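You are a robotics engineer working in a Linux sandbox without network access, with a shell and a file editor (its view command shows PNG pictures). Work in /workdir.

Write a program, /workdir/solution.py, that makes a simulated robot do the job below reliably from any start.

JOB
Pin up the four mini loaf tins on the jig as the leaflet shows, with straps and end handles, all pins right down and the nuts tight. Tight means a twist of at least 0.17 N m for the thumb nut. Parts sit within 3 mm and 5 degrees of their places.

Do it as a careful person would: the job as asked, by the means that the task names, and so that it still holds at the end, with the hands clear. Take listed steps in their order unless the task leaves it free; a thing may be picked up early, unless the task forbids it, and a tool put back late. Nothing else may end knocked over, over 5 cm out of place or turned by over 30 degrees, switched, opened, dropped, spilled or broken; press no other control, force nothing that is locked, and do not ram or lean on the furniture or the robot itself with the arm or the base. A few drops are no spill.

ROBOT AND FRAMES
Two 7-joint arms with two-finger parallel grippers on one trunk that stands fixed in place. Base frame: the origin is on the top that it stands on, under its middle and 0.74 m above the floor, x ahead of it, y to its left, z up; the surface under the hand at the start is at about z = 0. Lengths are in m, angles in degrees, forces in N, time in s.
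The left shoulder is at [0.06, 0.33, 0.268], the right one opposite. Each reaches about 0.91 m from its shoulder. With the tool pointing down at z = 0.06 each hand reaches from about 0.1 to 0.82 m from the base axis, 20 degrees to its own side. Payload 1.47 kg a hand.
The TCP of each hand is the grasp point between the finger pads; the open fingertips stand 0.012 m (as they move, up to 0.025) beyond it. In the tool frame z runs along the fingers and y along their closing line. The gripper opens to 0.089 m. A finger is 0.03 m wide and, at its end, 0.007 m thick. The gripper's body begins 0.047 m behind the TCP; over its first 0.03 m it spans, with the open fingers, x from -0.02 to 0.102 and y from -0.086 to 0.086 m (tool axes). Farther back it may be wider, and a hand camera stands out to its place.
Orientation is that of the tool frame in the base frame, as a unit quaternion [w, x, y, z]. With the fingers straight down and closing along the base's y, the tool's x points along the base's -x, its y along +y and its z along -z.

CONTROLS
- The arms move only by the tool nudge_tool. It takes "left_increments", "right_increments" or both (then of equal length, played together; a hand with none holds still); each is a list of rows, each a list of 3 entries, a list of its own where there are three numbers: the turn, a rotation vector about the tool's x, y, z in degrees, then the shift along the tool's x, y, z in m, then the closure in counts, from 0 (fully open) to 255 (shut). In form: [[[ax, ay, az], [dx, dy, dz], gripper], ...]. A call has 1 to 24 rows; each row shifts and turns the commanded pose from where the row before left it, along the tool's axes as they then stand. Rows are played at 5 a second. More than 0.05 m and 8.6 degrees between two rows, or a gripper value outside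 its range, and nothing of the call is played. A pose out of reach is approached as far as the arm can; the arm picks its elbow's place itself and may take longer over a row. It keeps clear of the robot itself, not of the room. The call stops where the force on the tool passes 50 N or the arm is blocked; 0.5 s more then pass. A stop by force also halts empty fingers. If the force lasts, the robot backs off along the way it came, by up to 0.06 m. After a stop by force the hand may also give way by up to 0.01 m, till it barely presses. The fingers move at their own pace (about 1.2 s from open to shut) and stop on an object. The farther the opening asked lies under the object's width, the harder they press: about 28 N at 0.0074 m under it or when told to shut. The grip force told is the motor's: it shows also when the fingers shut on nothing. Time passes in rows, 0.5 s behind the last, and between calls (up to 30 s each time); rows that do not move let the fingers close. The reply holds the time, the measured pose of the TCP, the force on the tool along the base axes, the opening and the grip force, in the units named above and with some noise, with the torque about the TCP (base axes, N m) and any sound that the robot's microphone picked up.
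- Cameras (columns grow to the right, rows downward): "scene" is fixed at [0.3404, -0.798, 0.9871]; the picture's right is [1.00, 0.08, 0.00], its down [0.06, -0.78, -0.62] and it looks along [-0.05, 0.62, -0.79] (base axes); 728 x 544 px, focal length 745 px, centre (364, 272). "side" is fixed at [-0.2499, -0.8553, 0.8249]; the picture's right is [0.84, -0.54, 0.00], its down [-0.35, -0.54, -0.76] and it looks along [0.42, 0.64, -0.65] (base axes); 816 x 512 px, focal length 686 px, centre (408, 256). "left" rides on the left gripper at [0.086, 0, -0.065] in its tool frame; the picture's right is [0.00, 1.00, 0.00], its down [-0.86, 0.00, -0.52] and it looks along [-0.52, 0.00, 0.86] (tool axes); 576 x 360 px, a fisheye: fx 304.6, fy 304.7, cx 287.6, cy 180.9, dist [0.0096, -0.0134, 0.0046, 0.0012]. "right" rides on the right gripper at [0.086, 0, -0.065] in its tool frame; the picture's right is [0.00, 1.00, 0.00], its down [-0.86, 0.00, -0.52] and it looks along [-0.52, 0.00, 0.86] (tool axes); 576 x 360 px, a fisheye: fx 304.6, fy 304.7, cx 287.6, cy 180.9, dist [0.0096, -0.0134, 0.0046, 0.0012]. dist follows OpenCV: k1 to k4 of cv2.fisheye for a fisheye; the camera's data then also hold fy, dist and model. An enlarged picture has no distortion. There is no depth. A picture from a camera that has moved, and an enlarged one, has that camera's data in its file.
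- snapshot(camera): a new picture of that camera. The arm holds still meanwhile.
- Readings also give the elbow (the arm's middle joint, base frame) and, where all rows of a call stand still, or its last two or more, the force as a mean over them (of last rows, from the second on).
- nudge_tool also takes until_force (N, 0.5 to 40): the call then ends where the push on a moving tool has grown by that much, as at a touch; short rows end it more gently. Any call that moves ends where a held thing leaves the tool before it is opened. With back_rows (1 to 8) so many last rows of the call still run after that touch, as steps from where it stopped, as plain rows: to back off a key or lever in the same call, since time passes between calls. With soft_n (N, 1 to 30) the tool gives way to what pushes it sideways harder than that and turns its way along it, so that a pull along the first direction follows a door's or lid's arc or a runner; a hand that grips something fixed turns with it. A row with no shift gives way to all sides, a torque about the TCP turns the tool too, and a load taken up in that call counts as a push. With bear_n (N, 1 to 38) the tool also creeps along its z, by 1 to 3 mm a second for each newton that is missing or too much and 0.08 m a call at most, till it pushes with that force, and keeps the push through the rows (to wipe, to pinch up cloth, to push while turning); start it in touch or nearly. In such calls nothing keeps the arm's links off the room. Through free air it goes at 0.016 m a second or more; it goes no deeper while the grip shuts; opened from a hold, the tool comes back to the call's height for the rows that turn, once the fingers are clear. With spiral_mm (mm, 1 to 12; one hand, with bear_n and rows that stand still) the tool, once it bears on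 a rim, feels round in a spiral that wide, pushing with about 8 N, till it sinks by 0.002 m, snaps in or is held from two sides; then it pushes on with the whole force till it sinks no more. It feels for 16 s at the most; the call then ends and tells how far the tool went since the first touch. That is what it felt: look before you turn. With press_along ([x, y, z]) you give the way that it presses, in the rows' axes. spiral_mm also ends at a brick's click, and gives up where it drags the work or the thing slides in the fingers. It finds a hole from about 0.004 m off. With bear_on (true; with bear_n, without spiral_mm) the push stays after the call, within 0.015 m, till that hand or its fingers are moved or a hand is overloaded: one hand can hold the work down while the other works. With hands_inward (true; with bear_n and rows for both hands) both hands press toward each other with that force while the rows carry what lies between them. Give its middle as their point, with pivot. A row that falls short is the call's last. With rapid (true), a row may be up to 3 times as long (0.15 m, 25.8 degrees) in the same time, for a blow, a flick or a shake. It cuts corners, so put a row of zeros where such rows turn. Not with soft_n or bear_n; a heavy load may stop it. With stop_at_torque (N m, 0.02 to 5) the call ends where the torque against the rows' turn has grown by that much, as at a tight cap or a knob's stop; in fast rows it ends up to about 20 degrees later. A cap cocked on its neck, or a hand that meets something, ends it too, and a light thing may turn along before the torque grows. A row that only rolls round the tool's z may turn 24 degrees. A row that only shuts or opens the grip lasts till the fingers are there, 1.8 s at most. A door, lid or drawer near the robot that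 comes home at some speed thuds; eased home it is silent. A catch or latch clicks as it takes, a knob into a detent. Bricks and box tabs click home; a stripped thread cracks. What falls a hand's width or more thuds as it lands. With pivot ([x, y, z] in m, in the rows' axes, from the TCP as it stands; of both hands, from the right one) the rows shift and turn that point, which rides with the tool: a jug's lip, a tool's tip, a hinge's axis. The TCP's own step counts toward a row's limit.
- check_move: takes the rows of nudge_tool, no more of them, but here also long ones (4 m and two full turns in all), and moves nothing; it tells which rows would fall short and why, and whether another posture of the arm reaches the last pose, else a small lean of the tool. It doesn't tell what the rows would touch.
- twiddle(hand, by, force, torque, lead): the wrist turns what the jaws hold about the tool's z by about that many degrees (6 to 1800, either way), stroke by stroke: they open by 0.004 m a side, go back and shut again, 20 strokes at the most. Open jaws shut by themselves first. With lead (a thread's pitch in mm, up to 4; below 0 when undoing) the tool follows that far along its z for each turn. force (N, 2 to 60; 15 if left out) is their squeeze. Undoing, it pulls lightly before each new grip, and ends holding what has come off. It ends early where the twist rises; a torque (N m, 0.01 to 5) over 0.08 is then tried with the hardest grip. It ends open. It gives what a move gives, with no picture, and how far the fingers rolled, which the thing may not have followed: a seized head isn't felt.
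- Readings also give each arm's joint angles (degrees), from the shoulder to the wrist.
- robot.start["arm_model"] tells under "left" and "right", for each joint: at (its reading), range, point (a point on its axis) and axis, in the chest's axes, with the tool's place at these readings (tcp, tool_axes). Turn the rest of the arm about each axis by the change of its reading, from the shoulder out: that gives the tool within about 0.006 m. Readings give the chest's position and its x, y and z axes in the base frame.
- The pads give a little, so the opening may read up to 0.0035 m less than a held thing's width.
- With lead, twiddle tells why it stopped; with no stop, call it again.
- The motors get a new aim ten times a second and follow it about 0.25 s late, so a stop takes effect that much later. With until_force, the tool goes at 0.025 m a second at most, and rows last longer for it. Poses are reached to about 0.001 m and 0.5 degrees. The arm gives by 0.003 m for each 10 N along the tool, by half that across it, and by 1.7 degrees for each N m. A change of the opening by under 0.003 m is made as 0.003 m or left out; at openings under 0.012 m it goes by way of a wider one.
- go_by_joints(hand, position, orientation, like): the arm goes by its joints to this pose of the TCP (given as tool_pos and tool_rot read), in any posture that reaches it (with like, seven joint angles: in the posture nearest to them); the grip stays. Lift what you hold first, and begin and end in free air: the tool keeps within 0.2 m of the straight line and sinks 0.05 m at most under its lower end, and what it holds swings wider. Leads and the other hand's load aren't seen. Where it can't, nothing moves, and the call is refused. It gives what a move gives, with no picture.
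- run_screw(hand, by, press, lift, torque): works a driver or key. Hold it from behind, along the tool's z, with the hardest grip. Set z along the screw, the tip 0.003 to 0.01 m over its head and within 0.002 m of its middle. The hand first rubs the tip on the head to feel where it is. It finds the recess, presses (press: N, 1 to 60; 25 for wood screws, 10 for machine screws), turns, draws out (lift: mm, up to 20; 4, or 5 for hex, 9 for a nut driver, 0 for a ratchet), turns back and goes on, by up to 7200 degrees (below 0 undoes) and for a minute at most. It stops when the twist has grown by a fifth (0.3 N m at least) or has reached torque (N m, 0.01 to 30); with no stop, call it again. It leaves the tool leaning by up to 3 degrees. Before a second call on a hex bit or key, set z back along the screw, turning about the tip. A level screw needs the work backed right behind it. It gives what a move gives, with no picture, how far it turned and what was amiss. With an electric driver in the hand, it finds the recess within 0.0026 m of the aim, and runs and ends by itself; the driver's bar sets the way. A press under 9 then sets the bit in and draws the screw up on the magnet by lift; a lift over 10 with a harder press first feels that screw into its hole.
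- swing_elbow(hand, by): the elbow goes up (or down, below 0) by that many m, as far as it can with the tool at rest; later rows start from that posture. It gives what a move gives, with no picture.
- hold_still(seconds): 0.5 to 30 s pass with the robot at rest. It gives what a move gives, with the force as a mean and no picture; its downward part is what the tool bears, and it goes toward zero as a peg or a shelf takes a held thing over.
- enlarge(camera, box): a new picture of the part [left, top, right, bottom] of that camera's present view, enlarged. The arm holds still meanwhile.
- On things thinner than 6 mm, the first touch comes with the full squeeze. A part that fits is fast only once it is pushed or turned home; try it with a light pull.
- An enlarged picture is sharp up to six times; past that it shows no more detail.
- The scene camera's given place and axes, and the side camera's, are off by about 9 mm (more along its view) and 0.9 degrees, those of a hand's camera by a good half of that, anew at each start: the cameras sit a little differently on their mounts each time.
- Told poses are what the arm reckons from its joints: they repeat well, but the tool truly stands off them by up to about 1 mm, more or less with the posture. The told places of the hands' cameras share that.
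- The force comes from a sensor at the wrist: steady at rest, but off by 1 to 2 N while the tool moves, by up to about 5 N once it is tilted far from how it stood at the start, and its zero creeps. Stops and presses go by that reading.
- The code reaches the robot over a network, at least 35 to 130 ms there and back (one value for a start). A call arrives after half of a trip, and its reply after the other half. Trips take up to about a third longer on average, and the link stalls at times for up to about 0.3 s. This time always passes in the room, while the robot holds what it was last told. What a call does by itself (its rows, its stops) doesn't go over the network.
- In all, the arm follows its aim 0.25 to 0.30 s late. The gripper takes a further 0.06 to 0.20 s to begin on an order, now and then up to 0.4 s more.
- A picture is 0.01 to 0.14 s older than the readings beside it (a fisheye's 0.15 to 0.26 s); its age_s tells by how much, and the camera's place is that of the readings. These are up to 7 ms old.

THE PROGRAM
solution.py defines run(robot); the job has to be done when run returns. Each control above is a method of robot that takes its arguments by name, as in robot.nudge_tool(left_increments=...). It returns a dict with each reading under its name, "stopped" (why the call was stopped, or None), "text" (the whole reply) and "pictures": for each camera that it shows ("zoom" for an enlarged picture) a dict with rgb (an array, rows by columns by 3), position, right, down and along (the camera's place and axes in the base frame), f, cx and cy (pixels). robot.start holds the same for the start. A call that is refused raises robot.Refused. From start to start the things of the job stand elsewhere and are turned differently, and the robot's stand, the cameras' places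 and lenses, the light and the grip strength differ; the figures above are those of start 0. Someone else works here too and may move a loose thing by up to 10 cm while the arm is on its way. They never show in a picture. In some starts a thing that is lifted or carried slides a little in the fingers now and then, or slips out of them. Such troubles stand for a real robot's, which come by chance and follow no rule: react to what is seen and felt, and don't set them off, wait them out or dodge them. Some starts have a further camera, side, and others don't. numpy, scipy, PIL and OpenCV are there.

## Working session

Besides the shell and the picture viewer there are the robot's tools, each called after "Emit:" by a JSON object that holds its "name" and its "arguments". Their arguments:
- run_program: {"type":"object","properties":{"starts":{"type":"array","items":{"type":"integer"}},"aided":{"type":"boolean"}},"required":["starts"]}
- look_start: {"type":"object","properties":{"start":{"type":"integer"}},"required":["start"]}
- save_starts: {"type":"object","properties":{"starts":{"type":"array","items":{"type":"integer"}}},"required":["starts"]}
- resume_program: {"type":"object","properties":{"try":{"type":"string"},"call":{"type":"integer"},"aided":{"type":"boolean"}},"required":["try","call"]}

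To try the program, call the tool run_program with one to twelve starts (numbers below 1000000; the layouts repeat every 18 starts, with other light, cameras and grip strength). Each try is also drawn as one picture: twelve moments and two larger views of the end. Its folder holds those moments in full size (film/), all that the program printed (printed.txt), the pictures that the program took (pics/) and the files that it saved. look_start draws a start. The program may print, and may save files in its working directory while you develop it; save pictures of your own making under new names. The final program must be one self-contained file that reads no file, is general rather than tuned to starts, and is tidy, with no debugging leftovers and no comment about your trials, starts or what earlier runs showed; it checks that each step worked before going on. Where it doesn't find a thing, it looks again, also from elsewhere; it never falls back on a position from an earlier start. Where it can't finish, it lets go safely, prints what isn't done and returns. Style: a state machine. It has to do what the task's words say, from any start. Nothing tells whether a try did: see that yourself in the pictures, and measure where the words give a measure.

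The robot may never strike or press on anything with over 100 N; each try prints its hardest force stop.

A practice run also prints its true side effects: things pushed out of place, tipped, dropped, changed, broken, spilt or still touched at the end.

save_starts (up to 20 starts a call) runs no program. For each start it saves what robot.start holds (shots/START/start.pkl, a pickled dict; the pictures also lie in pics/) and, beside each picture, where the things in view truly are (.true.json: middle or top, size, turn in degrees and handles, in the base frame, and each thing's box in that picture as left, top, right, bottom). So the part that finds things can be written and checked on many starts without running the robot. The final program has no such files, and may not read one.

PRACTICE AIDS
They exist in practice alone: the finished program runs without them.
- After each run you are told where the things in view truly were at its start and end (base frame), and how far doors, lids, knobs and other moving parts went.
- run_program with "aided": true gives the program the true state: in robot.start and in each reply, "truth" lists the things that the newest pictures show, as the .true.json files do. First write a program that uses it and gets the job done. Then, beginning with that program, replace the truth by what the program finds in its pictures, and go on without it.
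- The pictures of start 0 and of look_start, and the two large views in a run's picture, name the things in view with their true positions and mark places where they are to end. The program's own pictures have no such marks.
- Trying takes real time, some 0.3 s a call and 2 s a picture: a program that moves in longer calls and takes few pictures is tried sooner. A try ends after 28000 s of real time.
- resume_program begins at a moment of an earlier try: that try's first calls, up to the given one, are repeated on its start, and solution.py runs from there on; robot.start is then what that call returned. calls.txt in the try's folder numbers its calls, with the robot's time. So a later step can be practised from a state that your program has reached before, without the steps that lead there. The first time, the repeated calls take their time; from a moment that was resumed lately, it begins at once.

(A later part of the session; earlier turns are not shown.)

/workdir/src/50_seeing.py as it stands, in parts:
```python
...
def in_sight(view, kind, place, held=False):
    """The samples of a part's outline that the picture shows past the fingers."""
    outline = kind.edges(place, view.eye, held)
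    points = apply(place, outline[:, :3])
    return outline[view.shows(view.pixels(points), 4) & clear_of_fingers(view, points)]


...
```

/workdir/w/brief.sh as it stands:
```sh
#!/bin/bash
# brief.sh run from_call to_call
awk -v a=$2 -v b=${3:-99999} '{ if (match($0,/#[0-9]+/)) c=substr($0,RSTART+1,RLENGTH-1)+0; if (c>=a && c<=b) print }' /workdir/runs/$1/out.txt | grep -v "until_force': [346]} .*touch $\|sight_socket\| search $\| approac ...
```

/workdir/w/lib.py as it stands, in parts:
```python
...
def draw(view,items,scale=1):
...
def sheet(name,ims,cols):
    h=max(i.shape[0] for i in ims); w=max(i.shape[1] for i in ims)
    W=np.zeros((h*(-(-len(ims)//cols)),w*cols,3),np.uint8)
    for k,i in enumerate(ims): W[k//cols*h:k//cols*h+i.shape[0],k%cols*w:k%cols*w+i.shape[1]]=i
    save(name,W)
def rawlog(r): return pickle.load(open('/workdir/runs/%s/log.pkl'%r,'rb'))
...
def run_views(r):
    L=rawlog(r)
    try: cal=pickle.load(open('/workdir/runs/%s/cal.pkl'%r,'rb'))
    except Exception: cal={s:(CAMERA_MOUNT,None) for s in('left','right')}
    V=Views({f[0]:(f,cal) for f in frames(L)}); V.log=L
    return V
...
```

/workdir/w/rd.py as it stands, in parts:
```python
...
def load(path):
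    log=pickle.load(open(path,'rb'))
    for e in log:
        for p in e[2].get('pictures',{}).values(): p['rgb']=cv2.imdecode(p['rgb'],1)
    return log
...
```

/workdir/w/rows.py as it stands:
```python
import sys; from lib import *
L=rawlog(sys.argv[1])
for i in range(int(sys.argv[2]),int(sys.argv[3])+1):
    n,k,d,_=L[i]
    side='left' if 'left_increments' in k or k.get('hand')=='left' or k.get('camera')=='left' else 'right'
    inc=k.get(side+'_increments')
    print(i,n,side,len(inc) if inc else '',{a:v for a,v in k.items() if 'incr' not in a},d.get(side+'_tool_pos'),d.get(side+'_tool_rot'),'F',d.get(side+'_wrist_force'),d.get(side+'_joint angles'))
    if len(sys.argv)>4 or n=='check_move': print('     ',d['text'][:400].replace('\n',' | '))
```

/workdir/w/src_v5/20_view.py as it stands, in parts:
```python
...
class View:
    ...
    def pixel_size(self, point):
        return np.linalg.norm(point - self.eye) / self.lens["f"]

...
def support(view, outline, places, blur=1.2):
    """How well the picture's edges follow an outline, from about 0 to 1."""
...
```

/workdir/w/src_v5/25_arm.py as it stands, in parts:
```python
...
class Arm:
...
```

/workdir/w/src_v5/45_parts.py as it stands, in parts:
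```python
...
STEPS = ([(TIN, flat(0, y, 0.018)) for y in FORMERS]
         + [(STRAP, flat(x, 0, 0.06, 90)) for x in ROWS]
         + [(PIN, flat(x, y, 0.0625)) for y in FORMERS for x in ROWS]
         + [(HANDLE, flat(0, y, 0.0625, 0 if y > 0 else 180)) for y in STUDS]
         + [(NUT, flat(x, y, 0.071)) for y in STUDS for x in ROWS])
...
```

```bash
cd /workdir; W=200 w/brief.sh 023_start108 420 640
```

```text
 565.1 #420 grasp right part (0.118 0.000 z14 l0 y90) facing 90 lean 0 cost 0.65 -> seat 90 0 
 569.6 #423 carry w 0.0200 f 24.0
      route [(0.117, 0.0, 0.03), (0.117, 0.0, 0.03), (0.117, 0.0, 0.089), (-0.032, -0.0, 0.089), (-0.032, -0.0, 0.089)]
      #426 in_grip 0.80 d [-0.4 -0.2 -0.7] [0.  0.1 0. ] 
 579.4 #430 check [0.2677, -0.0489, 0.0851]
      #432 look 0.72 d [-0.3  0.9 -0. ]  
 581.0 #432 next_step ======== 5 strap [0.032 0.   ]
      #432 to_seat 36 errands [('l', 0.8), ('r', 0.8), ('r', 1.4)]
      #437 look 0.95 d [-0.6 -0.  -0. ]  
 586.9 #438 grasp right part (0.166 0.000 z14 l0 y-270) facing 90 lean 0 cost 0.83 -> seat 90 0 
 591.4 #441 carry w 0.0200 f 0.9
      route [(0.117, -0.0, 0.03), (0.117, 0.0, 0.03), (0.117, 0.0, 0.089), (0.032, 0.0, 0.089), (0.032, 0.0, 0.089)]
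      #443 nudge_tool {} [0.4598, -0.0495, 0.0525] F [-0.4, -0.9, -0.1] w 0.0 row 1 (right): the held thing left the tool 
 592.3 #443 recover !!!!!!!!  row 1 (right hand): the held thing left the tool
      #452 spot (0.167 -0.001 z15 l0 y-270)
      #452 to_seat 36 errands [('l', 0.8), ('r', 0.8), ('r', 1.4)]
      #456 look 0.91 d [-0.1 -0.5 -2.5] (0.167 -0.001 z12 l2 y-270) 
 611.8 #457 grasp right part (0.167 -0.001 z12 l2 y-270) facing 90 lean -2 cost 0.82 -> seat 90 0 
 617.3 #460 carry w 0.0200 f 24.4
      route [(0.117, -0.001, 0.03), (0.117, 0.0, 0.03), (0.117, 0.0, 0.089), (0.032, 0.0, 0.089), (0.032, 0.0, 0.089)]
      #463 in_grip 0.84 d [ 0.6 -0.2  0.5] [ 0.2 -0.2  0. ] 
 626.4 #467 check [0.3319, -0.0507, 0.0847]
      #469 look 0.73 d [-0.2  0.5 -0. ]  
 628.0 #469 next_step ======== 6 pin [-0.032 -0.117]
      (3 no way)
      #474 spot (-0.019 -0.256 z25 l0 y0) (0.024 -0.256 z25 l0 y0) (-0.062 -0.256 z25 l0 y0) (-0.104 -0.256 z25 l0 y0) (0.024 -0.300 z25 l0 y0) (-0.062 -0.300 z25 l0 y0) (-0.104 -0.300 z25 l0 y0) (-0.
      #474 to_seat 293 errands [('l', 0.6), ('l', 0.6), ('r', 0.6)]
      (2 no way)
      #479 look 0.90 d [ 0.8 -0.3 -0. ]  
 648.6 #480 grasp left part (-0.061 -0.256 z25 l0 y-225) facing -45 lean -0 cost 0.59 -> seat -45 0 
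 653.1 #483 carry w 0.0137 f 24.1
      route [(-0.117, -0.256, 0.053), (-0.117, -0.196, 0.053), (-0.117, -0.117, 0.053), (-0.117, -0.117, 0.07), (-0.032, -0.117, 0.07), (-0.032, -0.117, 0.07)]
      #486 in_grip 0.81 d [ 0.8  0.1 -1.2] [-0.1 -0.1  0. ] 
 663.6 #490 check [0.2677, -0.1677, 0.0915]
      #495 touch_top 0.1
 671.0 #495 next_step ======== 7 pin [ 0.032 -0.117]
      #495 to_seat 256 errands [('r', 0.6), ('r', 0.6), ('r', 0.6)]
      (2 no way)
      #500 look 0.92 d [ 1.2 -0.1 -0. ]  
 675.7 #501 grasp left part (-0.018 -0.256 z25 l0 y-225) facing -45 lean -0 cost 0.94 -> seat -45 -0 
 680.4 #504 carry w 0.0137 f 23.1
      (1 no way)
      route [(-0.117, -0.255, 0.053), (-0.117, -0.195, 0.053), (-0.117, -0.117, 0.053), (-0.117, -0.117, 0.09), (0.032, -0.117, 0.09), (0.032, -0.117, 0.07)]
      #507 in_grip 0.83 d [ 1.   0.2 -1. ] [-0.1 -0.2 -0. ] 
 691.9 #511 check [0.3322, -0.1685, 0.0919]
      #516 touch_top 0.4
 699.2 #516 next_step ======== 8 pin [-0.032 -0.039]
      #516 to_seat 214 errands [('r', 0.9), ('r', 0.9), ('r', 0.9)]
      #520 look 0.88 d [1.1 0.  0. ]  
 703.6 #521 grasp left part (0.025 -0.256 z25 l0 y-225) facing -45 lean 15 cost 1.41 -> seat -45 15 
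 707.9 #524 carry w 0.0137 f 24.2
      route [(0.117, -0.255, 0.053), (0.117, -0.195, 0.025), (0.117, -0.039, 0.025), (0.117, -0.039, 0.07), (-0.032, -0.039, 0.07), (-0.032, -0.039, 0.07)]
      #527 in_grip 0.42 d [-0.1  0.2  0.2] [-0.2 -0.3 -0. ] 
 713.1 #527 recover !!!!!!!! the pin was not made out between the fingers
 715.8 #529 carry w 0.0131 f 23.7
      route [(-0.031, -0.039, 0.095), (-0.032, -0.039, 0.095), (-0.032, -0.039, 0.07)]
      #532 in_grip 0.46 d [-0.1  0.1  0. ] [-0.2 -0.3 -0. ] 
 724.4 #536 check [0.2648, -0.0865, 0.0925]
      #541 touch_top 1.1
 732.0 #541 next_step ======== 9 pin [ 0.032 -0.039]
      #541 to_seat 170 errands [('r', 1.0), ('r', 1.1), ('r', 1.1)]
      #545 look 0.84 d [ 0.6 -0.1  0. ]  
 737.3 #546 grasp left part (-0.018 -0.301 z25 l0 y90) facing 270 lean 15 cost 1.61 -> seat 270 15 
 741.5 #549 carry w 0.0137 f 24.1
      route [(0.117, -0.3, 0.053), (0.117, -0.24, 0.025), (0.117, -0.039, 0.025), (0.117, -0.039, 0.07), (0.032, -0.039, 0.07), (0.032, -0.039, 0.07)]
      #552 in_grip 0.34 d [-0.2  0.2  0.1] [ 0.1 -0.3  0. ] 
 746.8 #552 recover !!!!!!!! the pin was not made out between the fingers
 749.4 #554 carry w 0.0137 f 23.7
      route [(0.032, -0.04, 0.095), (0.032, -0.039, 0.095), (0.032, -0.039, 0.07)]
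      #557 in_grip 0.35 d [-0.2  0.2  0.2] [-0.2 -0.3 -0. ] 
 751.2 #557 recover !!!!!!!! the pin was not made out between the fingers
 753.9 #559 carry w 0.0137 f 24.3
      route [(0.032, -0.039, 0.095), (0.032, -0.039, 0.095), (0.032, -0.039, 0.07)]
      #562 in_grip 0.36 d [-0.2  0.2  0.2] [-0.  -0.3 -0. ] 
 755.7 #562 recover !!!!!!!! the pin was not made out between the fingers
 758.4 #564 carry w 0.0137 f 23.6
      route [(0.032, -0.039, 0.095), (-0.018, -0.301, 0.095), (-0.018, -0.301, 0.033)]
 762.2 #566 lay_by 
 766.6 #568 recover !!!!!!!! the pin had to be gripped afresh
      #579 spot (-0.104 -0.300 z25 l0 y0) (0.024 -0.300 z25 l0 y0) (-0.104 -0.256 z25 l0 y0) (-0.018 -0.301 z25 l0 y0) (-0.061 -0.300 z25 l0 y0)
      #579 to_seat 170 errands [('r', 1.0), ('r', 1.1), ('r', 1.1)]
      #583 look 0.86 d [ 0.2 -0.1  0. ] (-0.018 -0.301 z25 l0 y90) 
 781.8 #584 grasp left part (-0.018 -0.301 z25 l0 y90) facing 270 lean 15 cost 1.61 -> seat 270 15 
 786.8 #587 carry w 0.0137 f 23.7
      route [(0.117, -0.3, 0.053), (0.117, -0.24, 0.025), (0.117, -0.039, 0.025), (0.117, -0.039, 0.07), (0.032, -0.039, 0.07), (0.032, -0.039, 0.07)]
      #590 in_grip 0.34 d [-0.2  0.1 -0.2] [-0.2 -0.1 -0. ] 
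 792.0 #590 recover !!!!!!!! the pin was not made out between the fingers
 794.7 #592 carry w 0.0137 f 24.0
      route [(0.033, -0.039, 0.095), (0.032, -0.039, 0.095), (0.032, -0.039, 0.07)]
      #595 in_grip 0.30 d [-0.3  0.1  0.1] [-0.3 -0.4 -0. ] 
 796.5 #595 recover !!!!!!!! the pin was not made out between the fingers
 799.1 #597 carry w 0.0137 f 24.3
      route [(0.032, -0.039, 0.095), (0.032, -0.039, 0.095), (0.032, -0.039, 0.07)]
      #600 in_grip 0.33 d [-0.2  0.1 -0.1] [-0.2 -0.2 -0. ] 
 800.9 #600 recover !!!!!!!! the pin was not made out between the fingers
 803.4 #602 carry w 0.0137 f 24.1
      route [(0.032, -0.039, 0.095), (-0.018, -0.301, 0.095), (-0.018, -0.301, 0.033)]
 807.2 #604 lay_by 
 812.0 #606 recover !!!!!!!! the pin had to be gripped afresh
      #618 spot (0.024 -0.300 z25 l0 y0) (-0.104 -0.300 z25 l0 y0) (-0.104 -0.256 z25 l0 y0) (-0.019 -0.301 z25 l0 y0) (-0.061 -0.300 z25 l0 y0)
      #618 to_seat 170 errands [('r', 1.0), ('r', 1.1), ('r', 1.1)]
      #622 look 0.88 d [ 0.1 -0.2  0. ] (-0.019 -0.301 z25 l0 y0) 
 827.1 #623 grasp left part (-0.019 -0.301 z25 l0 y90) facing 270 lean 15 cost 1.61 -> seat 270 15 
 832.0 #626 carry w 0.0137 f 24.0
      route [(0.117, -0.3, 0.053), (0.117, -0.24, 0.025), (0.117, -0.039, 0.025), (0.117, -0.039, 0.07), (0.032, -0.039, 0.07), (0.032, -0.039, 0.07)]
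      #629 in_grip 0.10 d [ 0.   0.2 -0.6] [ 0. -0.  0.] 
 837.2 #629 recover !!!!!!!! the pin was not made out between the fingers
 839.7 #631 carry w 0.0137 f 24.2
      route [(0.032, -0.04, 0.095), (0.032, -0.039, 0.095), (0.032, -0.039, 0.07)]
      #634 in_grip 0.31 d [-0.2  0.1 -0.1] [-0.5 -0.6 -0. ] 
 841.5 #634 recover !!!!!!!! the pin was not made out between the fingers
 843.9 #636 carry w 0.0137 f 23.5
      route [(0.032, -0.039, 0.095), (0.032, -0.039, 0.095), (0.032, -0.039, 0.07)]
      #639 in_grip 0.32 d [-0.1  0.2 -0.3] [ 0.  -0.3 -0. ] 
 845.7 #639 recover !!!!!!!! the pin was not made out between the fingers
```

```bash
cd /workdir; python3 w/rows.py 023_start113 477 516 | cut -c1-250
```

```text
477 nudge_tool right 3 {} [0.2677, 0.2259, 0.1366] [-0.001, 0.942, 0.335, 0.001] F [-0.8, -0.6, -0.1] [61.1, 28.8, 10.2, 93.7, -5.8, 57.8, 34.0]
478 nudge_tool right 24 {} [0.3274, -0.3633, 0.3366] [-0.002, 0.988, -0.154, -0.001] F [-1.2, -0.5, -0.2] [19.6, -43.7, -17.3, 133.5, -11.6, 88.8, 24.8]
479 nudge_tool right 11 {} [0.3095, -0.5701, 0.4202] [-0.001, 0.924, -0.383, -0.004] F [-0.9, -0.8, -0.1] [10.8, -30.6, -36.5, 106.1, -17.8, 99.4, 20.5]
480 check_move left 9 {} None None F None None
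      every row is in reach
481 nudge_tool left 24 {} [0.2062, -0.3049, 0.0878] [0.001, 0.991, -0.002, -0.134] F [0.4, 0.4, 0.1] [53.7, 52.3, 30.2, 69.2, -9.3, 67.3, 78.0]
482 check_move left 12 {} None None F None None
      every row is in reach
483 enlarge left  {'camera': 'left', 'box': [226, 117, 349, 240]} None None F None None
484 nudge_tool left 1 {} [0.2065, -0.306, 0.0703] [0.001, 0.991, -0.002, -0.134] F [0.5, 0.4, 0.0] [54.0, 53.8, 29.6, 69.4, -9.6, 65.6, 77.7]
485 nudge_tool left 5 {'until_force': 5} [0.1999, -0.3047, 0.0463] [0.001, 0.991, -0.002, -0.134] F [0.5, 0.3, 0.0] [54.4, 55.0, 29.1, 71.5, -9.9, 62.3, 77.9]
486 nudge_tool left 1 {} [0.2, -0.3048, 0.0466] [0.001, 0.991, -0.002, -0.134] F [0.4, 0.3, 0.3] [54.4, 54.9, 29.1, 71.5, -9.9, 62.3, 77.9]
487 nudge_tool left 3 {} [0.1999, -0.3049, 0.083] [0.001, 0.991, -0.002, -0.134] F [0.3, 0.6, -0.6] [54.3, 52.1, 29.7, 70.2, -9.0, 66.2, 78.2]
488 check_move left 9 {} None None F None None
      every row is in reach
489 nudge_tool left 24 {} [0.4207, 0.2001, 0.0665] [0.051, 0.917, 0.377, -0.124] F [0.4, 0.3, -0.7] [-2.2, 6.0, 16.2, 139.1, 16.4, 44.4, 46.0]
490 nudge_tool left 9 {} [0.336, 0.2301, 0.1292] [0.05, 0.917, 0.377, -0.124] F [0.5, 0.3, -0.9] [-6.0, -20.2, 17.3, 152.7, 21.8, 57.9, 41.0]
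491 enlarge left  {'camera': 'left', 'box': [215, 161, 362, 308]} None None F None None
492 nudge_tool left 1 {} [0.3357, 0.2304, 0.1315] [0.051, 0.917, 0.377, -0.124] F [0.4, 0.6, -0.7] [-6.0, -20.6, 17.3, 152.6, 21.8, 58.3, 41.1]
493 nudge_tool left 2 {} [0.3358, 0.2299, 0.1273] [0.051, 0.917, 0.377, -0.124] F [0.4, 0.5, -0.6] [-5.9, -20.0, 17.4, 152.9, 21.9, 57.5, 41.0]
494 nudge_tool left 7 {'until_force': 4} [0.3357, 0.2296, 0.1141] [0.05, 0.917, 0.377, -0.124] F [0.5, 0.6, 0.3] [-5.8, -18.1, 17.7, 153.9, 22.3, 54.6, 40.6]
495 nudge_tool left 1 {} [0.3361, 0.2303, 0.114] [0.05, 0.917, 0.377, -0.124] F [0.4, 0.7, -0.1] [-5.8, -18.0, 17.6, 153.8, 22.2, 54.6, 40.5]
496 nudge_tool left 1 {} [0.3361, 0.2303, 0.114] [0.05, 0.917, 0.377, -0.124] F [0.5, 0.7, -0.1] [-5.8, -18.0, 17.6, 153.8, 22.2, 54.6, 40.5]
497 nudge_tool left 2 {} [0.3325, 0.2264, 0.115] [0.001, 0.925, 0.381, -0.002] F [0.6, 0.6, 0.0] [-4.0, -27.7, 26.6, 160.9, 17.2, 45.6, 52.5]
498 twiddle left  {'hand': 'left', 'by': 1800, 'lead': 1.0, 'torque': 0.25, 'force': 15} [0.3315, 0.2263, 0.1146] [0.001, 0.385, 0.923, 0.0] F [-1.1, -3.0, 0.7] [68.7, -37.6, -50.8, 159.7, -36.7, 52.3, -176.4]
499 nudge_tool left 1 {} [0.3304, 0.2294, 0.1129] [-0.003, 0.381, 0.925, 0.003] F [-5.9, -8.2, 2.3] [68.9, -37.5, -51.2, 159.7, -37.1, 52.8, -175.8]
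500 nudge_tool left 1 {} [0.33, 0.2293, 0.1122] [-0.007, 0.378, 0.926, 0.002] F [0.3, 0.5, -0.2] [69.3, -37.4, -51.6, 159.4, -36.7, 53.1, -175.7]
501 check_move left 1 {} None None F None None
      every row is in reach
502 nudge_tool left 3 {} [0.3299, 0.218, 0.1189] [-0.007, 0.388, 0.922, 0.012] F [0.5, 0.5, -0.2] [70.8, -36.2, -49.4, 158.3, -35.4, 53.9, -174.8]
503 check_move left 1 {} None None F None None
      every row is in reach
504 nudge_tool left 3 {} [0.3325, 0.2073, 0.1274] [-0.005, 0.385, 0.923, 0.015] F [0.3, 0.7, 0.0] [73.7, -36.3, -49.4, 156.6, -35.2, 55.5, -172.7]
505 check_move left 1 {} None None F None None
      every row is in reach
506 nudge_tool left 3 {} [0.3336, 0.2085, 0.1355] [-0.005, 0.385, 0.923, 0.015] F [0.3, 0.6, -0.4] [71.9, -36.6, -47.2, 155.9, -33.5, 56.7, -173.9]
507 check_move left 1 {} None None F None None
      every row is in reach
508 nudge_tool left 3 {} [0.3355, 0.2094, 0.1463] [-0.004, 0.384, 0.923, 0.016] F [0.4, 0.6, -0.1] [70.5, -37.1, -45.1, 154.9, -32.2, 58.4, -174.8]
509 check_move left 1 {} None None F None None
      every row is in reach
510 nudge_tool left 3 {} [0.3367, 0.2106, 0.1554] [-0.004, 0.382, 0.924, 0.018] F [0.4, 0.9, -0.1] [69.1, -37.4, -43.1, 154.1, -30.9, 60.0, -175.4]
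511 swing_elbow left  {'hand': 'left', 'by': 0.2} [0.3368, 0.2107, 0.1555] [-0.003, 0.382, 0.924, 0.018] F [0.3, 0.8, -0.1] [69.1, -37.5, -43.1, 154.1, -31.0, 59.9, -175.3]
512 check_move left 6 {} None None F None None
      every row is in reach
513 nudge_tool left 24 {} [0.3431, 0.2179, 0.1634] [0.004, 0.926, -0.377, 0.0] F [0.3, 0.6, -0.2] [33.1, -29.0, -11.6, 154.7, -6.4, 54.0, -17.6]
514 nudge_tool left 5 {} [0.3444, 0.222, 0.1645] [0.001, 0.983, -0.182, 0.0] F [0.4, 0.6, -0.2] [27.9, -28.8, -7.1, 154.7, -4.1, 54.0, 3.2]
515 nudge_tool left 1 {} [0.3444, 0.222, 0.1645] [0.001, 0.983, -0.182, 0.0] F [0.4, 0.6, -0.3] [27.9, -28.8, -7.1, 154.7, -4.1, 54.0, 3.2]
516 snapshot left  {'camera': 'left'} None None F None None
```

View /workdir/runs/023_start113/film.png

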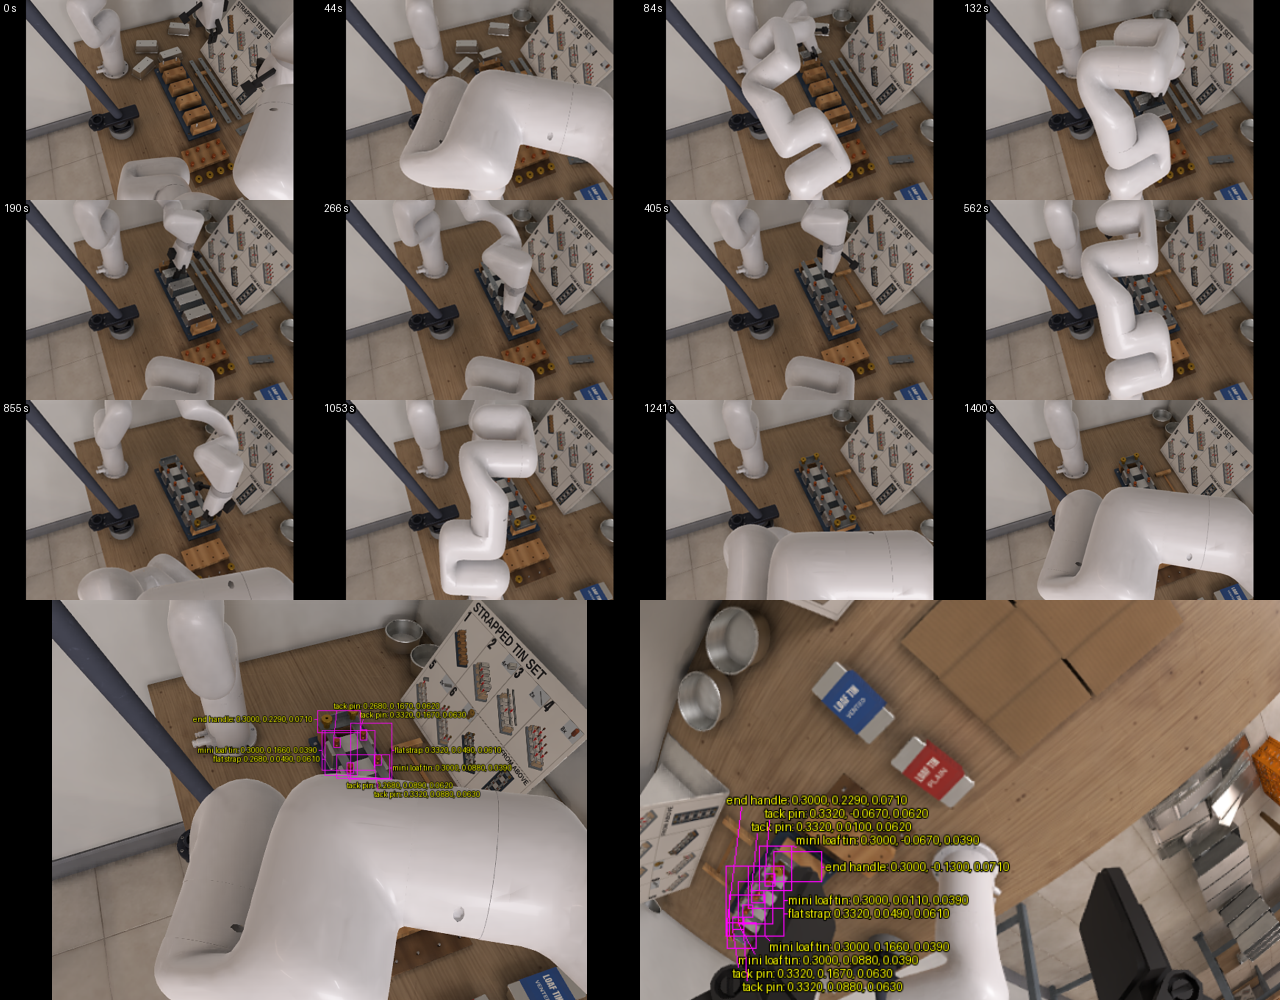

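```bash
cd /workdir/w; cat > q15.py <<'EOF'
from lib import *
import glob,os
for r in sys.argv[1:]:
    L=rawlog(r); arms={s:Arm(L[0][2],s) for s in('left','right')}
    prev=None
    for i,(n,k,d,_) in enumerate(L):
        if n=='twiddle':
            s=k['hand']; p=np.array(d[s+'_tool_pos']); a=arms[s]
            print(r,i,s[0],p[:2].round(3),'r%.3f'%np.linalg.norm(p[:2]-a.points[0,:2]),'pre',np.round(prev[s+'_joint angles']).astype(int),'post',np.round(d[s+'_joint angles']).astype(int),'elbow',np.round(d[s+'_elbow'],2),[ (x[:7],v) for x,v in d.items() if x in('fingers rolled','strokes')],'%.0fs'%(d['t']-prev['t']),str(d['stopped'])[:25])
        if 'left_joint angles' in d: prev=d
EOF
python3 q15.py 023_start113 023_start111 023_start125 018_start12 | cut -c1-250; python3 -c "
from lib import *
L=rawlog('023_start113'); print(L[0][2]['arm_model']['left']['range']); print(L[498][2]['text'])"
```

```text
023_start113 402 l [ 0.268 -0.126] r0.501 pre [ 54  15  12 119  -4  46  68] post [   9   28   61  118  -32   53 -173] elbow [0.21 0.26 0.51] [('fingers', 1160.0), ('strokes', 7)] 65s None
023_start113 404 l [ 0.268 -0.127] r0.502 pre [  10   28   61  118  -32   52 -173] post [   8   29   62  118  -33   52 -173] elbow [0.22 0.26 0.51] [('fingers', 900.0), ('strokes', 6)] 61s None
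023_start113 406 l [ 0.268 -0.126] r0.501 pre [   9   29   62  118  -33   53 -173] post [  20   22   48  118  -21   49 -103] elbow [0.18 0.24 0.53] [('fingers', 131.0), ('strokes', 3)] 26s the twist at the wrist ro
023_start113 432 l [ 0.332 -0.126] r0.531 pre [ 54  20   5 112  -2  48  61] post [   9   32   56  110  -32   55 -170] elbow [0.23 0.26 0.5 ] [('fingers', 1150.0), ('strokes', 7)] 65s None
023_start113 434 l [ 0.332 -0.126] r0.531 pre [  10   32   55  110  -32   55 -169] post [   9   32   56  111  -34   54 -168] elbow [0.23 0.26 0.5 ] [('fingers', 900.0), ('strokes', 6)] 62s None
023_start113 436 l [ 0.332 -0.126] r0.532 pre [  10   33   56  110  -34   55 -169] post [  18   27   45  111  -24   52 -112] elbow [0.2  0.24 0.51] [('fingers', 155.0), ('strokes', 3)] 26s the twist at the wrist ro
023_start113 468 r [0.268 0.226] r0.593 pre [ 31  42  50  93 -35  62  46] post [ 68  31   2  95  -1  54 155] elbow [ 0.13 -0.15  0.49] [('fingers', 1030.0), ('strokes', 7)] 63s None
023_start113 470 r [0.268 0.226] r0.593 pre [ 68  31   2  95  -1  55 156] post [ 88  34 -23  94  16  57 175] elbow [ 0.09 -0.13  0.49] [('fingers', 930.0), ('strokes', 6)] 61s None
023_start113 472 r [0.268 0.225] r0.593 pre [ 89  33 -23  95  15  55 176] post [62 31 10 95 -6 54 34] elbow [ 0.15 -0.16  0.49] [('fingers', 235.0), ('strokes', 5)] 44s the twist at the wrist ro
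023_start113 498 l [0.332 0.226] r0.291 pre [ -4 -28  27 161  17  46  52] post [  69  -38  -51  160  -37   52 -176] elbow [0.04 0.49 0.52] [('fingers', 225.0), ('strokes', 2)] 9s the arm was blocked (fore
023_start111 409 l [0.269 0.274] r0.216 pre [ -1 -50  20 174  18  55  47] post [  57  -64  -49  171  -46   69 -176] elbow [-0.04  0.56  0.43] [('fingers', 1170.0), ('strokes', 7)] 65s None
023_start111 411 l [0.268 0.274] r0.216 pre [  59  -64  -50  171  -47   70 -174] post [  57  -63  -49  172  -47   68 -175] elbow [-0.04  0.56  0.43] [('fingers', 900.0), ('strokes', 6)] 62s None
023_start111 413 l [0.269 0.275] r0.216 pre [  58  -64  -50  172  -48   70 -174] post [  40  -52  -31  174  -29   57 -104] elbow [-0.08  0.48  0.49] [('fingers', 130.0), ('strokes', 3)] 26s the twist at the wrist ro
023_start111 458 l [0.333 0.274] r0.279 pre [  2 -29  10 164   7  45   6] post [  50  -36  -42  163  -31   50 -176] elbow [-0.    0.46  0.53] [('fingers', 1110.0), ('strokes', 7)] 65s None
023_start111 460 l [0.332 0.274] r0.278 pre [  50  -36  -42  163  -31   50 -176] post [  51  -36  -43  163  -32   49 -175] elbow [-0.    0.46  0.53] [('fingers', 900.0), ('strokes', 6)] 62s None
023_start111 462 l [0.332 0.274] r0.278 pre [  51  -36  -43  163  -32   50 -175] post [ 18 -28  -7 164  -4  44 -27] elbow [-0.02  0.36  0.55] [('fingers', 183.0), ('strokes', 4)] 34s the twist at the wrist ro
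023_start111 489 l [0.268 0.627] r0.363 pre [-38 -10 -18 148  -5  41  39] post [ -12  -12  -43  149  -13   41 -155] elbow [0.03 0.36 0.56] [('fingers', 1100.0), ('strokes', 7)] 66s None
023_start111 491 l [0.269 0.626] r0.363 pre [ -12  -13  -43  148  -13   42 -156] post [  10  -19  -65  147  -26   45 -175] elbow [-0.01  0.39  0.55] [('fingers', 930.0), ('strokes', 6)] 62s None
023_start111 493 l [0.268 0.626] r0.362 pre [   9  -21  -65  148  -27   45 -176] post [  -4  -15  -52  148  -18   42 -132] elbow [0.01 0.37 0.56] [('fingers', 154.0), ('strokes', 4)] 34s the twist at the wrist ro
023_start111 519 l [0.332 0.626] r0.402 pre [-57  -3  10 141   1  42 -48] post [ -28   -3  -19  141   -2   41 -146] elbow [0.08 0.36 0.56] [('fingers', 1000.0), ('strokes', 7)] 63s None
023_start111 521 l [0.332 0.627] r0.403 pre [ -28   -2  -20  140   -1   42 -147] post [ -23   -2  -24  140   -2   42 -155] elbow [0.09 0.36 0.56] [('fingers', 910.0), ('strokes', 6)] 61s None
023_start111 523 l [0.332 0.627] r0.403 pre [ -23   -2  -25  140   -1   42 -156] post [-24  -2 -23 141  -1  41 -36] elbow [0.09 0.37 0.56] [('fingers', 280.0), ('strokes', 4)] 37s the twist at the wrist ro
023_start125 389 l [0.268 0.173] r0.261 pre [ 66 -38 -32 166 -25  51  56] post [  78  -45  -46  165  -38   55 -175] elbow [0.06 0.51 0.5 ] [('fingers', 1140.0), ('strokes', 7)] 66s None
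023_start125 391 l [0.268 0.174] r0.260 pre [  80  -45  -48  165  -39   56 -174] post [  78  -43  -45  166  -38   54 -175] elbow [0.06 0.51 0.51] [('fingers', 900.0), ('strokes', 6)] 63s None
023_start125 393 l [0.268 0.174] r0.260 pre [  79  -44  -47  165  -38   55 -176] post [  60  -35  -26  167  -20   48 -109] elbow [0.01 0.45 0.53] [('fingers', 131.0), ('strokes', 3)] 25s the twist at the wrist ro
023_start125 418 l [0.332 0.173] r0.314 pre [ 17 -20  14 157   7  43  24] post [  81  -31  -54  156  -33   49 -175] elbow [0.08 0.46 0.53] [('fingers', 1130.0), ('strokes', 7)] 68s None
023_start125 420 l [0.332 0.174] r0.313 pre [  82  -32  -55  156  -34   50 -174] post [  82  -31  -54  156  -34   49 -175] elbow [0.08 0.46 0.53] [('fingers', 900.0), ('strokes', 6)] 64s None
023_start125 422 l [0.332 0.174] r0.314 pre [  83  -32  -56  156  -35   50 -174] post [  70  -25  -42  157  -24   45 -139] elbow [0.06 0.42 0.55] [('fingers', 152.0), ('strokes', 3)] 26s the twist at the wrist ro
023_start125 450 l [0.268 0.526] r0.286 pre [-14 -30 -32 162 -21  47  62] post [  10  -42  -56  160  -43   56 -171] elbow [-0.1  0.4  0.5] [('fingers', 1150.0), ('strokes', 7)] 66s None
023_start125 452 l [0.269 0.526] r0.286 pre [  11  -43  -58  160  -44   57 -171] post [   7  -39  -53  160  -40   53 -174] elbow [-0.09  0.39  0.52] [('fingers', 900.0), ('strokes', 6)] 63s None
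023_start125 454 l [0.268 0.526] r0.286 pre [   8  -40  -55  160  -41   54 -174] post [  -4  -33  -43  162  -30   48 -119] elbow [-0.07  0.36  0.54] [('fingers', 152.0), ('strokes', 3)] 27s the twist at the wrist ro
023_start125 481 l [0.332 0.526] r0.335 pre [-44 -15   9 153   3  42 -38] post [  14  -23  -52  153  -27   45 -175] elbow [-0.01  0.39  0.55] [('fingers', 1060.0), ('strokes', 7)] 65s None
023_start125 483 l [0.332 0.525] r0.335 pre [  17  -24  -54  153  -27   45 -175] post [  17  -23  -54  153  -28   45 -175] elbow [-0.01  0.4   0.55] [('fingers', 900.0), ('strokes', 6)] 63s None
023_start125 485 l [0.333 0.526] r0.336 pre [  17  -24  -54  153  -28   45 -176] post [ -9 -16 -28 153 -11  42 -52] elbow [0.02 0.35 0.56] [('fingers', 205.0), ('strokes', 4)] 34s the twist at the wrist ro
018_start12 427 l [0.268 0.074] r0.330 pre [ 28 -18  24 154  10  43  43] post [  55  -16   -4  155   -1   41 -159] elbow [0.04 0.36 0.56] [('fingers', 1110.0), ('strokes', 7)] 65s None
018_start12 429 l [0.268 0.074] r0.330 pre [  55  -16   -4  154   -1   42 -159] post [  52  -15   -1  154   -1   42 -159] elbow [0.04 0.35 0.56] [('fingers', 900.0), ('strokes', 6)] 62s None
018_start12 431 l [0.268 0.074] r0.330 pre [  52  -16   -2  155    0   41 -160] post [ 29 -17  23 155  10  41   2] elbow [0.01 0.33 0.56] [('fingers', 231.0), ('strokes', 4)] 35s the twist at the wrist ro
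018_start12 456 l [0.332 0.074] r0.373 pre [ 18  -8  26 146   6  42 -51] post [  32   -7   12  146    2   41 -148] elbow [0.07 0.31 0.56] [('fingers', 1000.0), ('strokes', 7)] 64s None
018_start12 458 l [0.332 0.074] r0.374 pre [  32   -7   11  146    2   42 -149] post [  34   -7   10  146    1   41 -158] elbow [0.07 0.31 0.56] [('fingers', 910.0), ('strokes', 6)] 62s None
018_start12 460 l [0.332 0.074] r0.374 pre [  34   -7    9  146    2   41 -159] post [ 25  -8  18 146   4  41 -40] elbow [0.06 0.31 0.56] [('fingers', 335.0), ('strokes', 6)] 48s the twist at the wrist ro
018_start12 484 l [0.268 0.426] r0.229 pre [-19 -43  -7 172  -6  51  70] post [  17  -56  -47  169  -43   64 -172] elbow [-0.14  0.43  0.46] [('fingers', 1170.0), ('strokes', 7)] 66s None
018_start12 486 l [0.269 0.426] r0.230 pre [  18  -57  -49  169  -44   65 -171] post [  16  -55  -46  170  -43   62 -172] elbow [-0.14  0.43  0.47] [('fingers', 900.0), ('strokes', 6)] 62s None
018_start12 488 l [0.268 0.427] r0.230 pre [  16  -56  -47  170  -43   63 -172] post [   1  -47  -32  171  -28   54 -101] elbow [-0.12  0.36  0.5 ] [('fingers', 135.0), ('strokes', 3)] 26s the twist at the wrist ro
018_start12 513 l [0.332 0.426] r0.289 pre [-20 -26   1 162   1  44 -20] post [  25  -35  -47  160  -32   51 -175] elbow [-0.05  0.42  0.53] [('fingers', 1080.0), ('strokes', 7)] 65s None
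018_start12 515 l [0.333 0.425] r0.289 pre [  25  -35  -47  160  -34   51 -174] post [  24  -34  -46  160  -32   50 -175] elbow [-0.04  0.42  0.53] [('fingers', 900.0), ('strokes', 6)] 62s None
018_start12 517 l [0.332 0.426] r0.289 pre [  24  -34  -46  160  -32   50 -176] post [ -6 -26 -15 162 -10  43 -36] elbow [-0.02  0.34  0.55] [('fingers', 183.0), ('strokes', 4)] 34s the twist at the wrist ro
[[-175.0, 175.0], [-116.0, 118.0], [-175.0, 175.0], [-3.0, 181.0], [-175.0, 175.0], [-95.0, 178.0], [-175.0, 175.0]]
t: 1211.8
left_tool_pos: [0.3315, 0.2263, 0.1146]
left_tool_rot: [0.001, 0.385, 0.923, 0.0]
left_wrist_force: [-1.1, -3.0, 0.7]
left_moment: [-0.07, 0.04, 0.0]
left_width: 0.0248
left_grip_force: 28.4
left_joint angles: [68.7, -37.6, -50.8, 159.7, -36.7, 52.3, -176.4]
left_elbow: [0.0429, 0.487, 0.52]
right_tool_pos: [0.3094, -0.5697, 0.42]
right_tool_rot: [0.0, 0.924, -0.384, -0.003]
right_wrist_force: [-0.9, -0.5, -0.2]
right_moment: [0.08, -0.14, 0.03]
right_width: 0.0048
right_grip_force: 0.1
right_joint angles: [10.7, -30.8, -36.3, 106.3, -17.9, 99.3, 20.6]
right_elbow: [-0.0462, -0.3822, 0.5411]
the left forearm leant on something, up to 36 N
chest position: [0.0, -0.0, 0.2681]
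chest axes: [[1.0, 0.0, 0.0002], [0.0, 1.0, 0.0003], [-0.0002, -0.0003, 1.0]]
hardest press of base, trunk or arm so far: 36 N
stops so far: 1
stopped: the arm was blocked (forearm on something outside); the commanded pose is now the measured one
fingers rolled: 225.0
strokes: 2
```

```bash
cd /workdir/w; cat > q16.py <<'EOF'
from lib import *
r=sys.argv[1]; V=run_views(r); N=pickle.load(open('/workdir/runs/%s/notes.pkl'%r,'rb'))
ims=[]
for c in map(int,sys.argv[2:]):
    n=[x for x in N if x[0]==c and x[1]=='in_grip'][0]; kind=[k for k,_ in STEPS if k.name==n[2]][0]
    v=V[c][0]; place,score=n[4]
    o=in_sight(v,kind,place,True)
    blur = 1.2 * np.clip(round(0.0003 / v.pixel_size(place[:3, 3])), 1, 3)
    print(c,score,blur,[(w,int((o[:,6]==w).sum()),round(float(support(v,o[o[:,6]==w],place,blur)),2)) for w in np.unique(o[:,6])])
    ims.append(draw(v,[(o,place,'%d %.2f'%(c,score),(0,255,0))])); ims.append(v.lens['rgb'])
sheet('a.png',ims,4)
EOF
python3 q16.py 023_start108 507 527 552 629
```

```text
507 0.832427793221448 3.5999999999999996 [(np.float64(0.5), 12, 0.93), (np.float64(0.6), 16, 0.7), (np.float64(1.0), 11, 0.87)]
527 0.4238028810643133 3.5999999999999996 [(np.float64(0.5), 9, 0.98), (np.float64(0.6), 6, 0.34), (np.float64(1.0), 9, 0.95)]
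552 0.33651687220229476 3.5999999999999996 [(np.float64(0.5), 12, 0.82), (np.float64(0.6), 6, 0.27), (np.float64(1.0), 11, 0.94)]
629 0.09901812718013937 3.5999999999999996 [(np.float64(0.5), 12, 0.82), (np.float64(0.6), 8, 0.08), (np.float64(1.0), 11, 0.93)]
```

View /workdir/w/a.png

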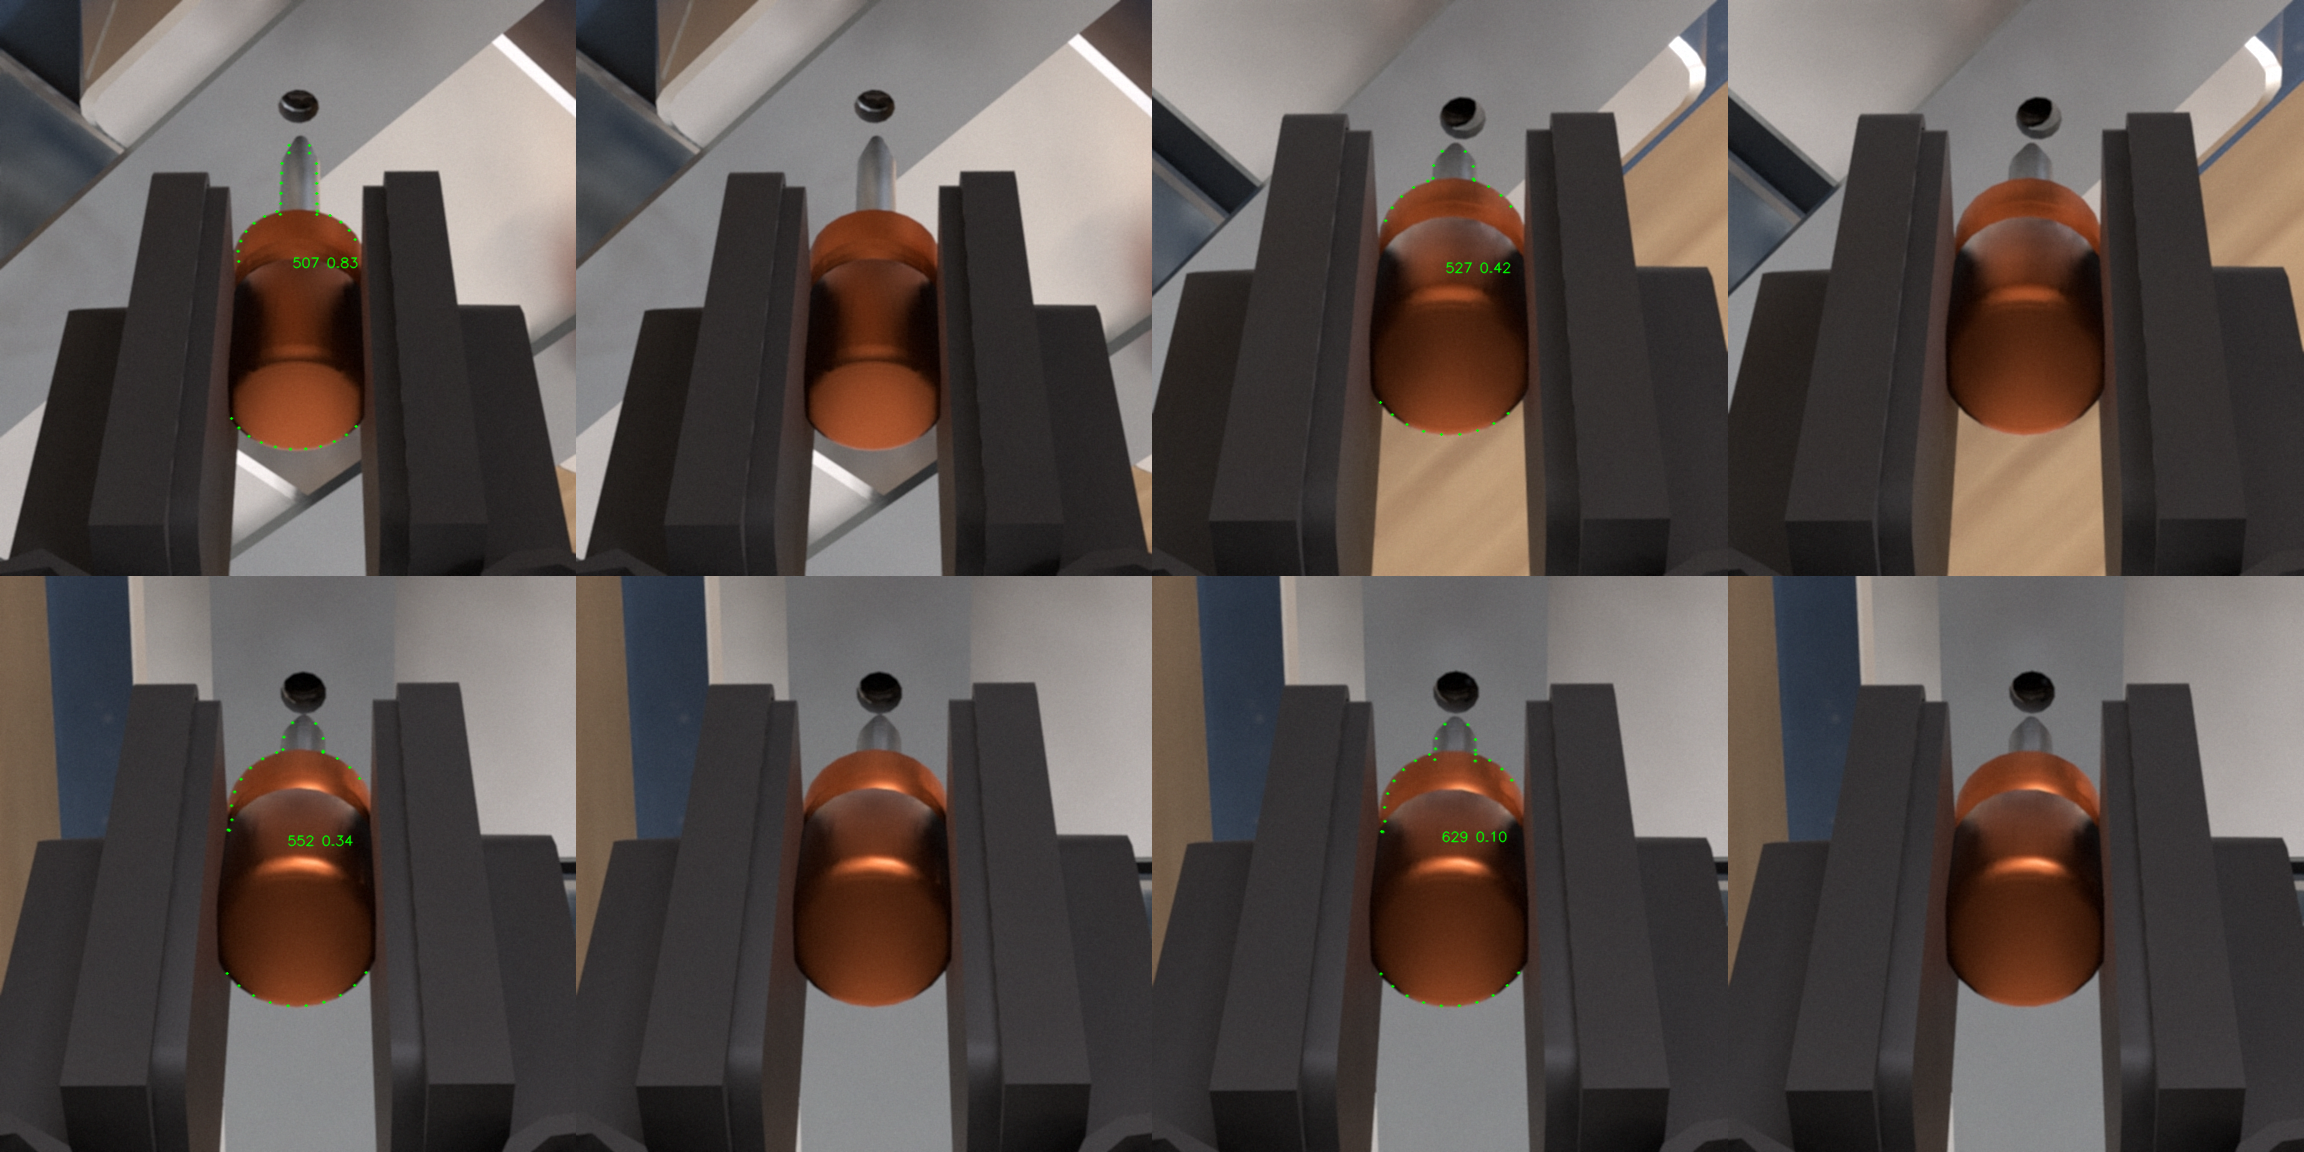

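```bash
cd /workdir; grep -c "blocked\|leant" runs/0[12]*/out.txt | grep -v ":0"; grep -h "in_grip" runs/02[0-3]*/out.txt runs/018*/out.txt | awk '{print $3}' | sort -n | uniq -c | head -40 | awk '{printf "%s:%s ",$2,$1}'; echo; for f in runs/02[0-3]*/out.txt runs/018*/out.txt; do awk -v f=$f '/======== /{kind=$0; sub(/.*======== [0-9]+ /,"",kind); kind=substr(kind,1,5)} /in_grip/{ if ($3<0.62) print f,kind,$0}' $f; done | cut -c1-150 | grep -v start108
```

```text
runs/011_start0/out.txt:1
runs/015_start1/out.txt:13
runs/021_start1/out.txt:2
runs/023_start113/out.txt:14
-0.19:1 -0.11:2 0.10:1 0.13:1 0.14:1 0.15:1 0.17:2 0.20:1 0.25:2 0.27:1 0.28:1 0.29:1 0.30:1 0.31:1 0.32:1 0.33:1 0.34:2 0.35:1 0.36:1 0.40:1 0.42:1 0.46:1 0.48:1 0.62:1 0.67:1 0.70:3 0.71:2 0.72:1 0.73:4 0.74:7 0.75:8 0.76:6 0.77:9 0.78:10 0.79:8 0.80:7 0.81:10 0.82:15 0.83:19 0.84:21 
runs/020_start1/out.txt pin [       #354 in_grip -0.11 d [ -1.2  -0.2 -10.6] [ 0.3  0.2 -0. ] 
runs/020_start1/out.txt pin [       #359 in_grip -0.19 d [-1.  -0.1  1.8] [-0.7  0.2 -0. ] 
runs/020_start1/out.txt pin [       #395 in_grip 0.48 d [-1.1  0.4 -2.4] [ 0.6  1.2 -0. ] 
runs/020_start1/out.txt pin [       #452 in_grip -0.11 d [-0.7 -0.2  1.5] [-0.5  0.6 -0. ] 
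runs/021_start1/out.txt pin [       #658 in_grip 0.13 d [-0.5  0.2 -3.1] [-0.   0.7  0. ] 
runs/021_start1/out.txt pin [       #663 in_grip 0.14 d [-0.5  0.1 -3.1] [-0.3  0.6  0. ] 
runs/021_start1/out.txt pin [       #668 in_grip 0.17 d [-1.  -0.1 -0.3] [-0.8  0.1  0. ] 
```

```bash
cd /workdir; for f in runs/02[0-3]*/out.txt runs/018*/out.txt; do awk -v f=$f '/======== /{kind=$0; sub(/.*======== [0-9]+ /,"",kind); kind=substr(kind,1,5)} / check /{c=1} / grasp | approach | search /{c=0} / look /{ print (c?"check":"look"),kind,$3,f,$1}' $f; done > /tmp/looks.txt; for m in check look; do for k in tin strap pin end thumb; do echo -n "$m $k: "; grep "^$m $k" /tmp/looks.txt | awk '{print $(NF-2)}' | sort -n | awk '{a[NR]=$1} END{if(NR) print NR, a[1],a[2],a[3],a[4],a[5],a[6],"... med",a[int(NR/2)+1]; else print ""}'; done; done; grep -h touch_top runs/02[0-3]*/out.txt runs/018*/out.txt | awk '{print $3}' | sort -n | uniq -c | awk '{printf "%s:%s ",$2,$1}'
```

```text
check tin: 55 0.90 0.90 0.92 0.93 0.94 0.94 ... med 0.97
check strap: 26 0.66 0.67 0.67 0.67 0.67 0.67 ... med 0.69
check pin: 
check end: 20 0.48 0.48 0.49 0.51 0.54 0.55 ... med 0.58
check thumb: 
look tin: 78 0.07 0.09 0.09 0.09 0.53 0.57 ... med 0.94
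look strap: 28 0.86 0.88 0.88 0.89 0.90 0.91 ... med 0.94
look pin: 210 0.00 0.00 0.00 0.00 0.00 0.00 ... med 0.86
look end: 24 0.83 0.85 0.88 0.89 0.89 0.90 ... med 0.93
look thumb: 54 0.75 0.75 0.75 0.76 0.77 0.77 ... med 0.87
-6.5:1 -6.4:1 -6.1:1 -5.6:1 -0.9:1 -0.8:5 -0.7:2 -0.6:5 -0.5:4 -0.4:4 -0.3:6 -0.2:15 -0.1:12 -0.0:10 0.1:9 0.2:9 0.3:8 0.4:8 0.5:12 0.6:6 0.7:3 1.0:1 1.1:3 1.2:2 1.3:1 1.6:1 1.9:1 2.0:2 2.1:2 
```

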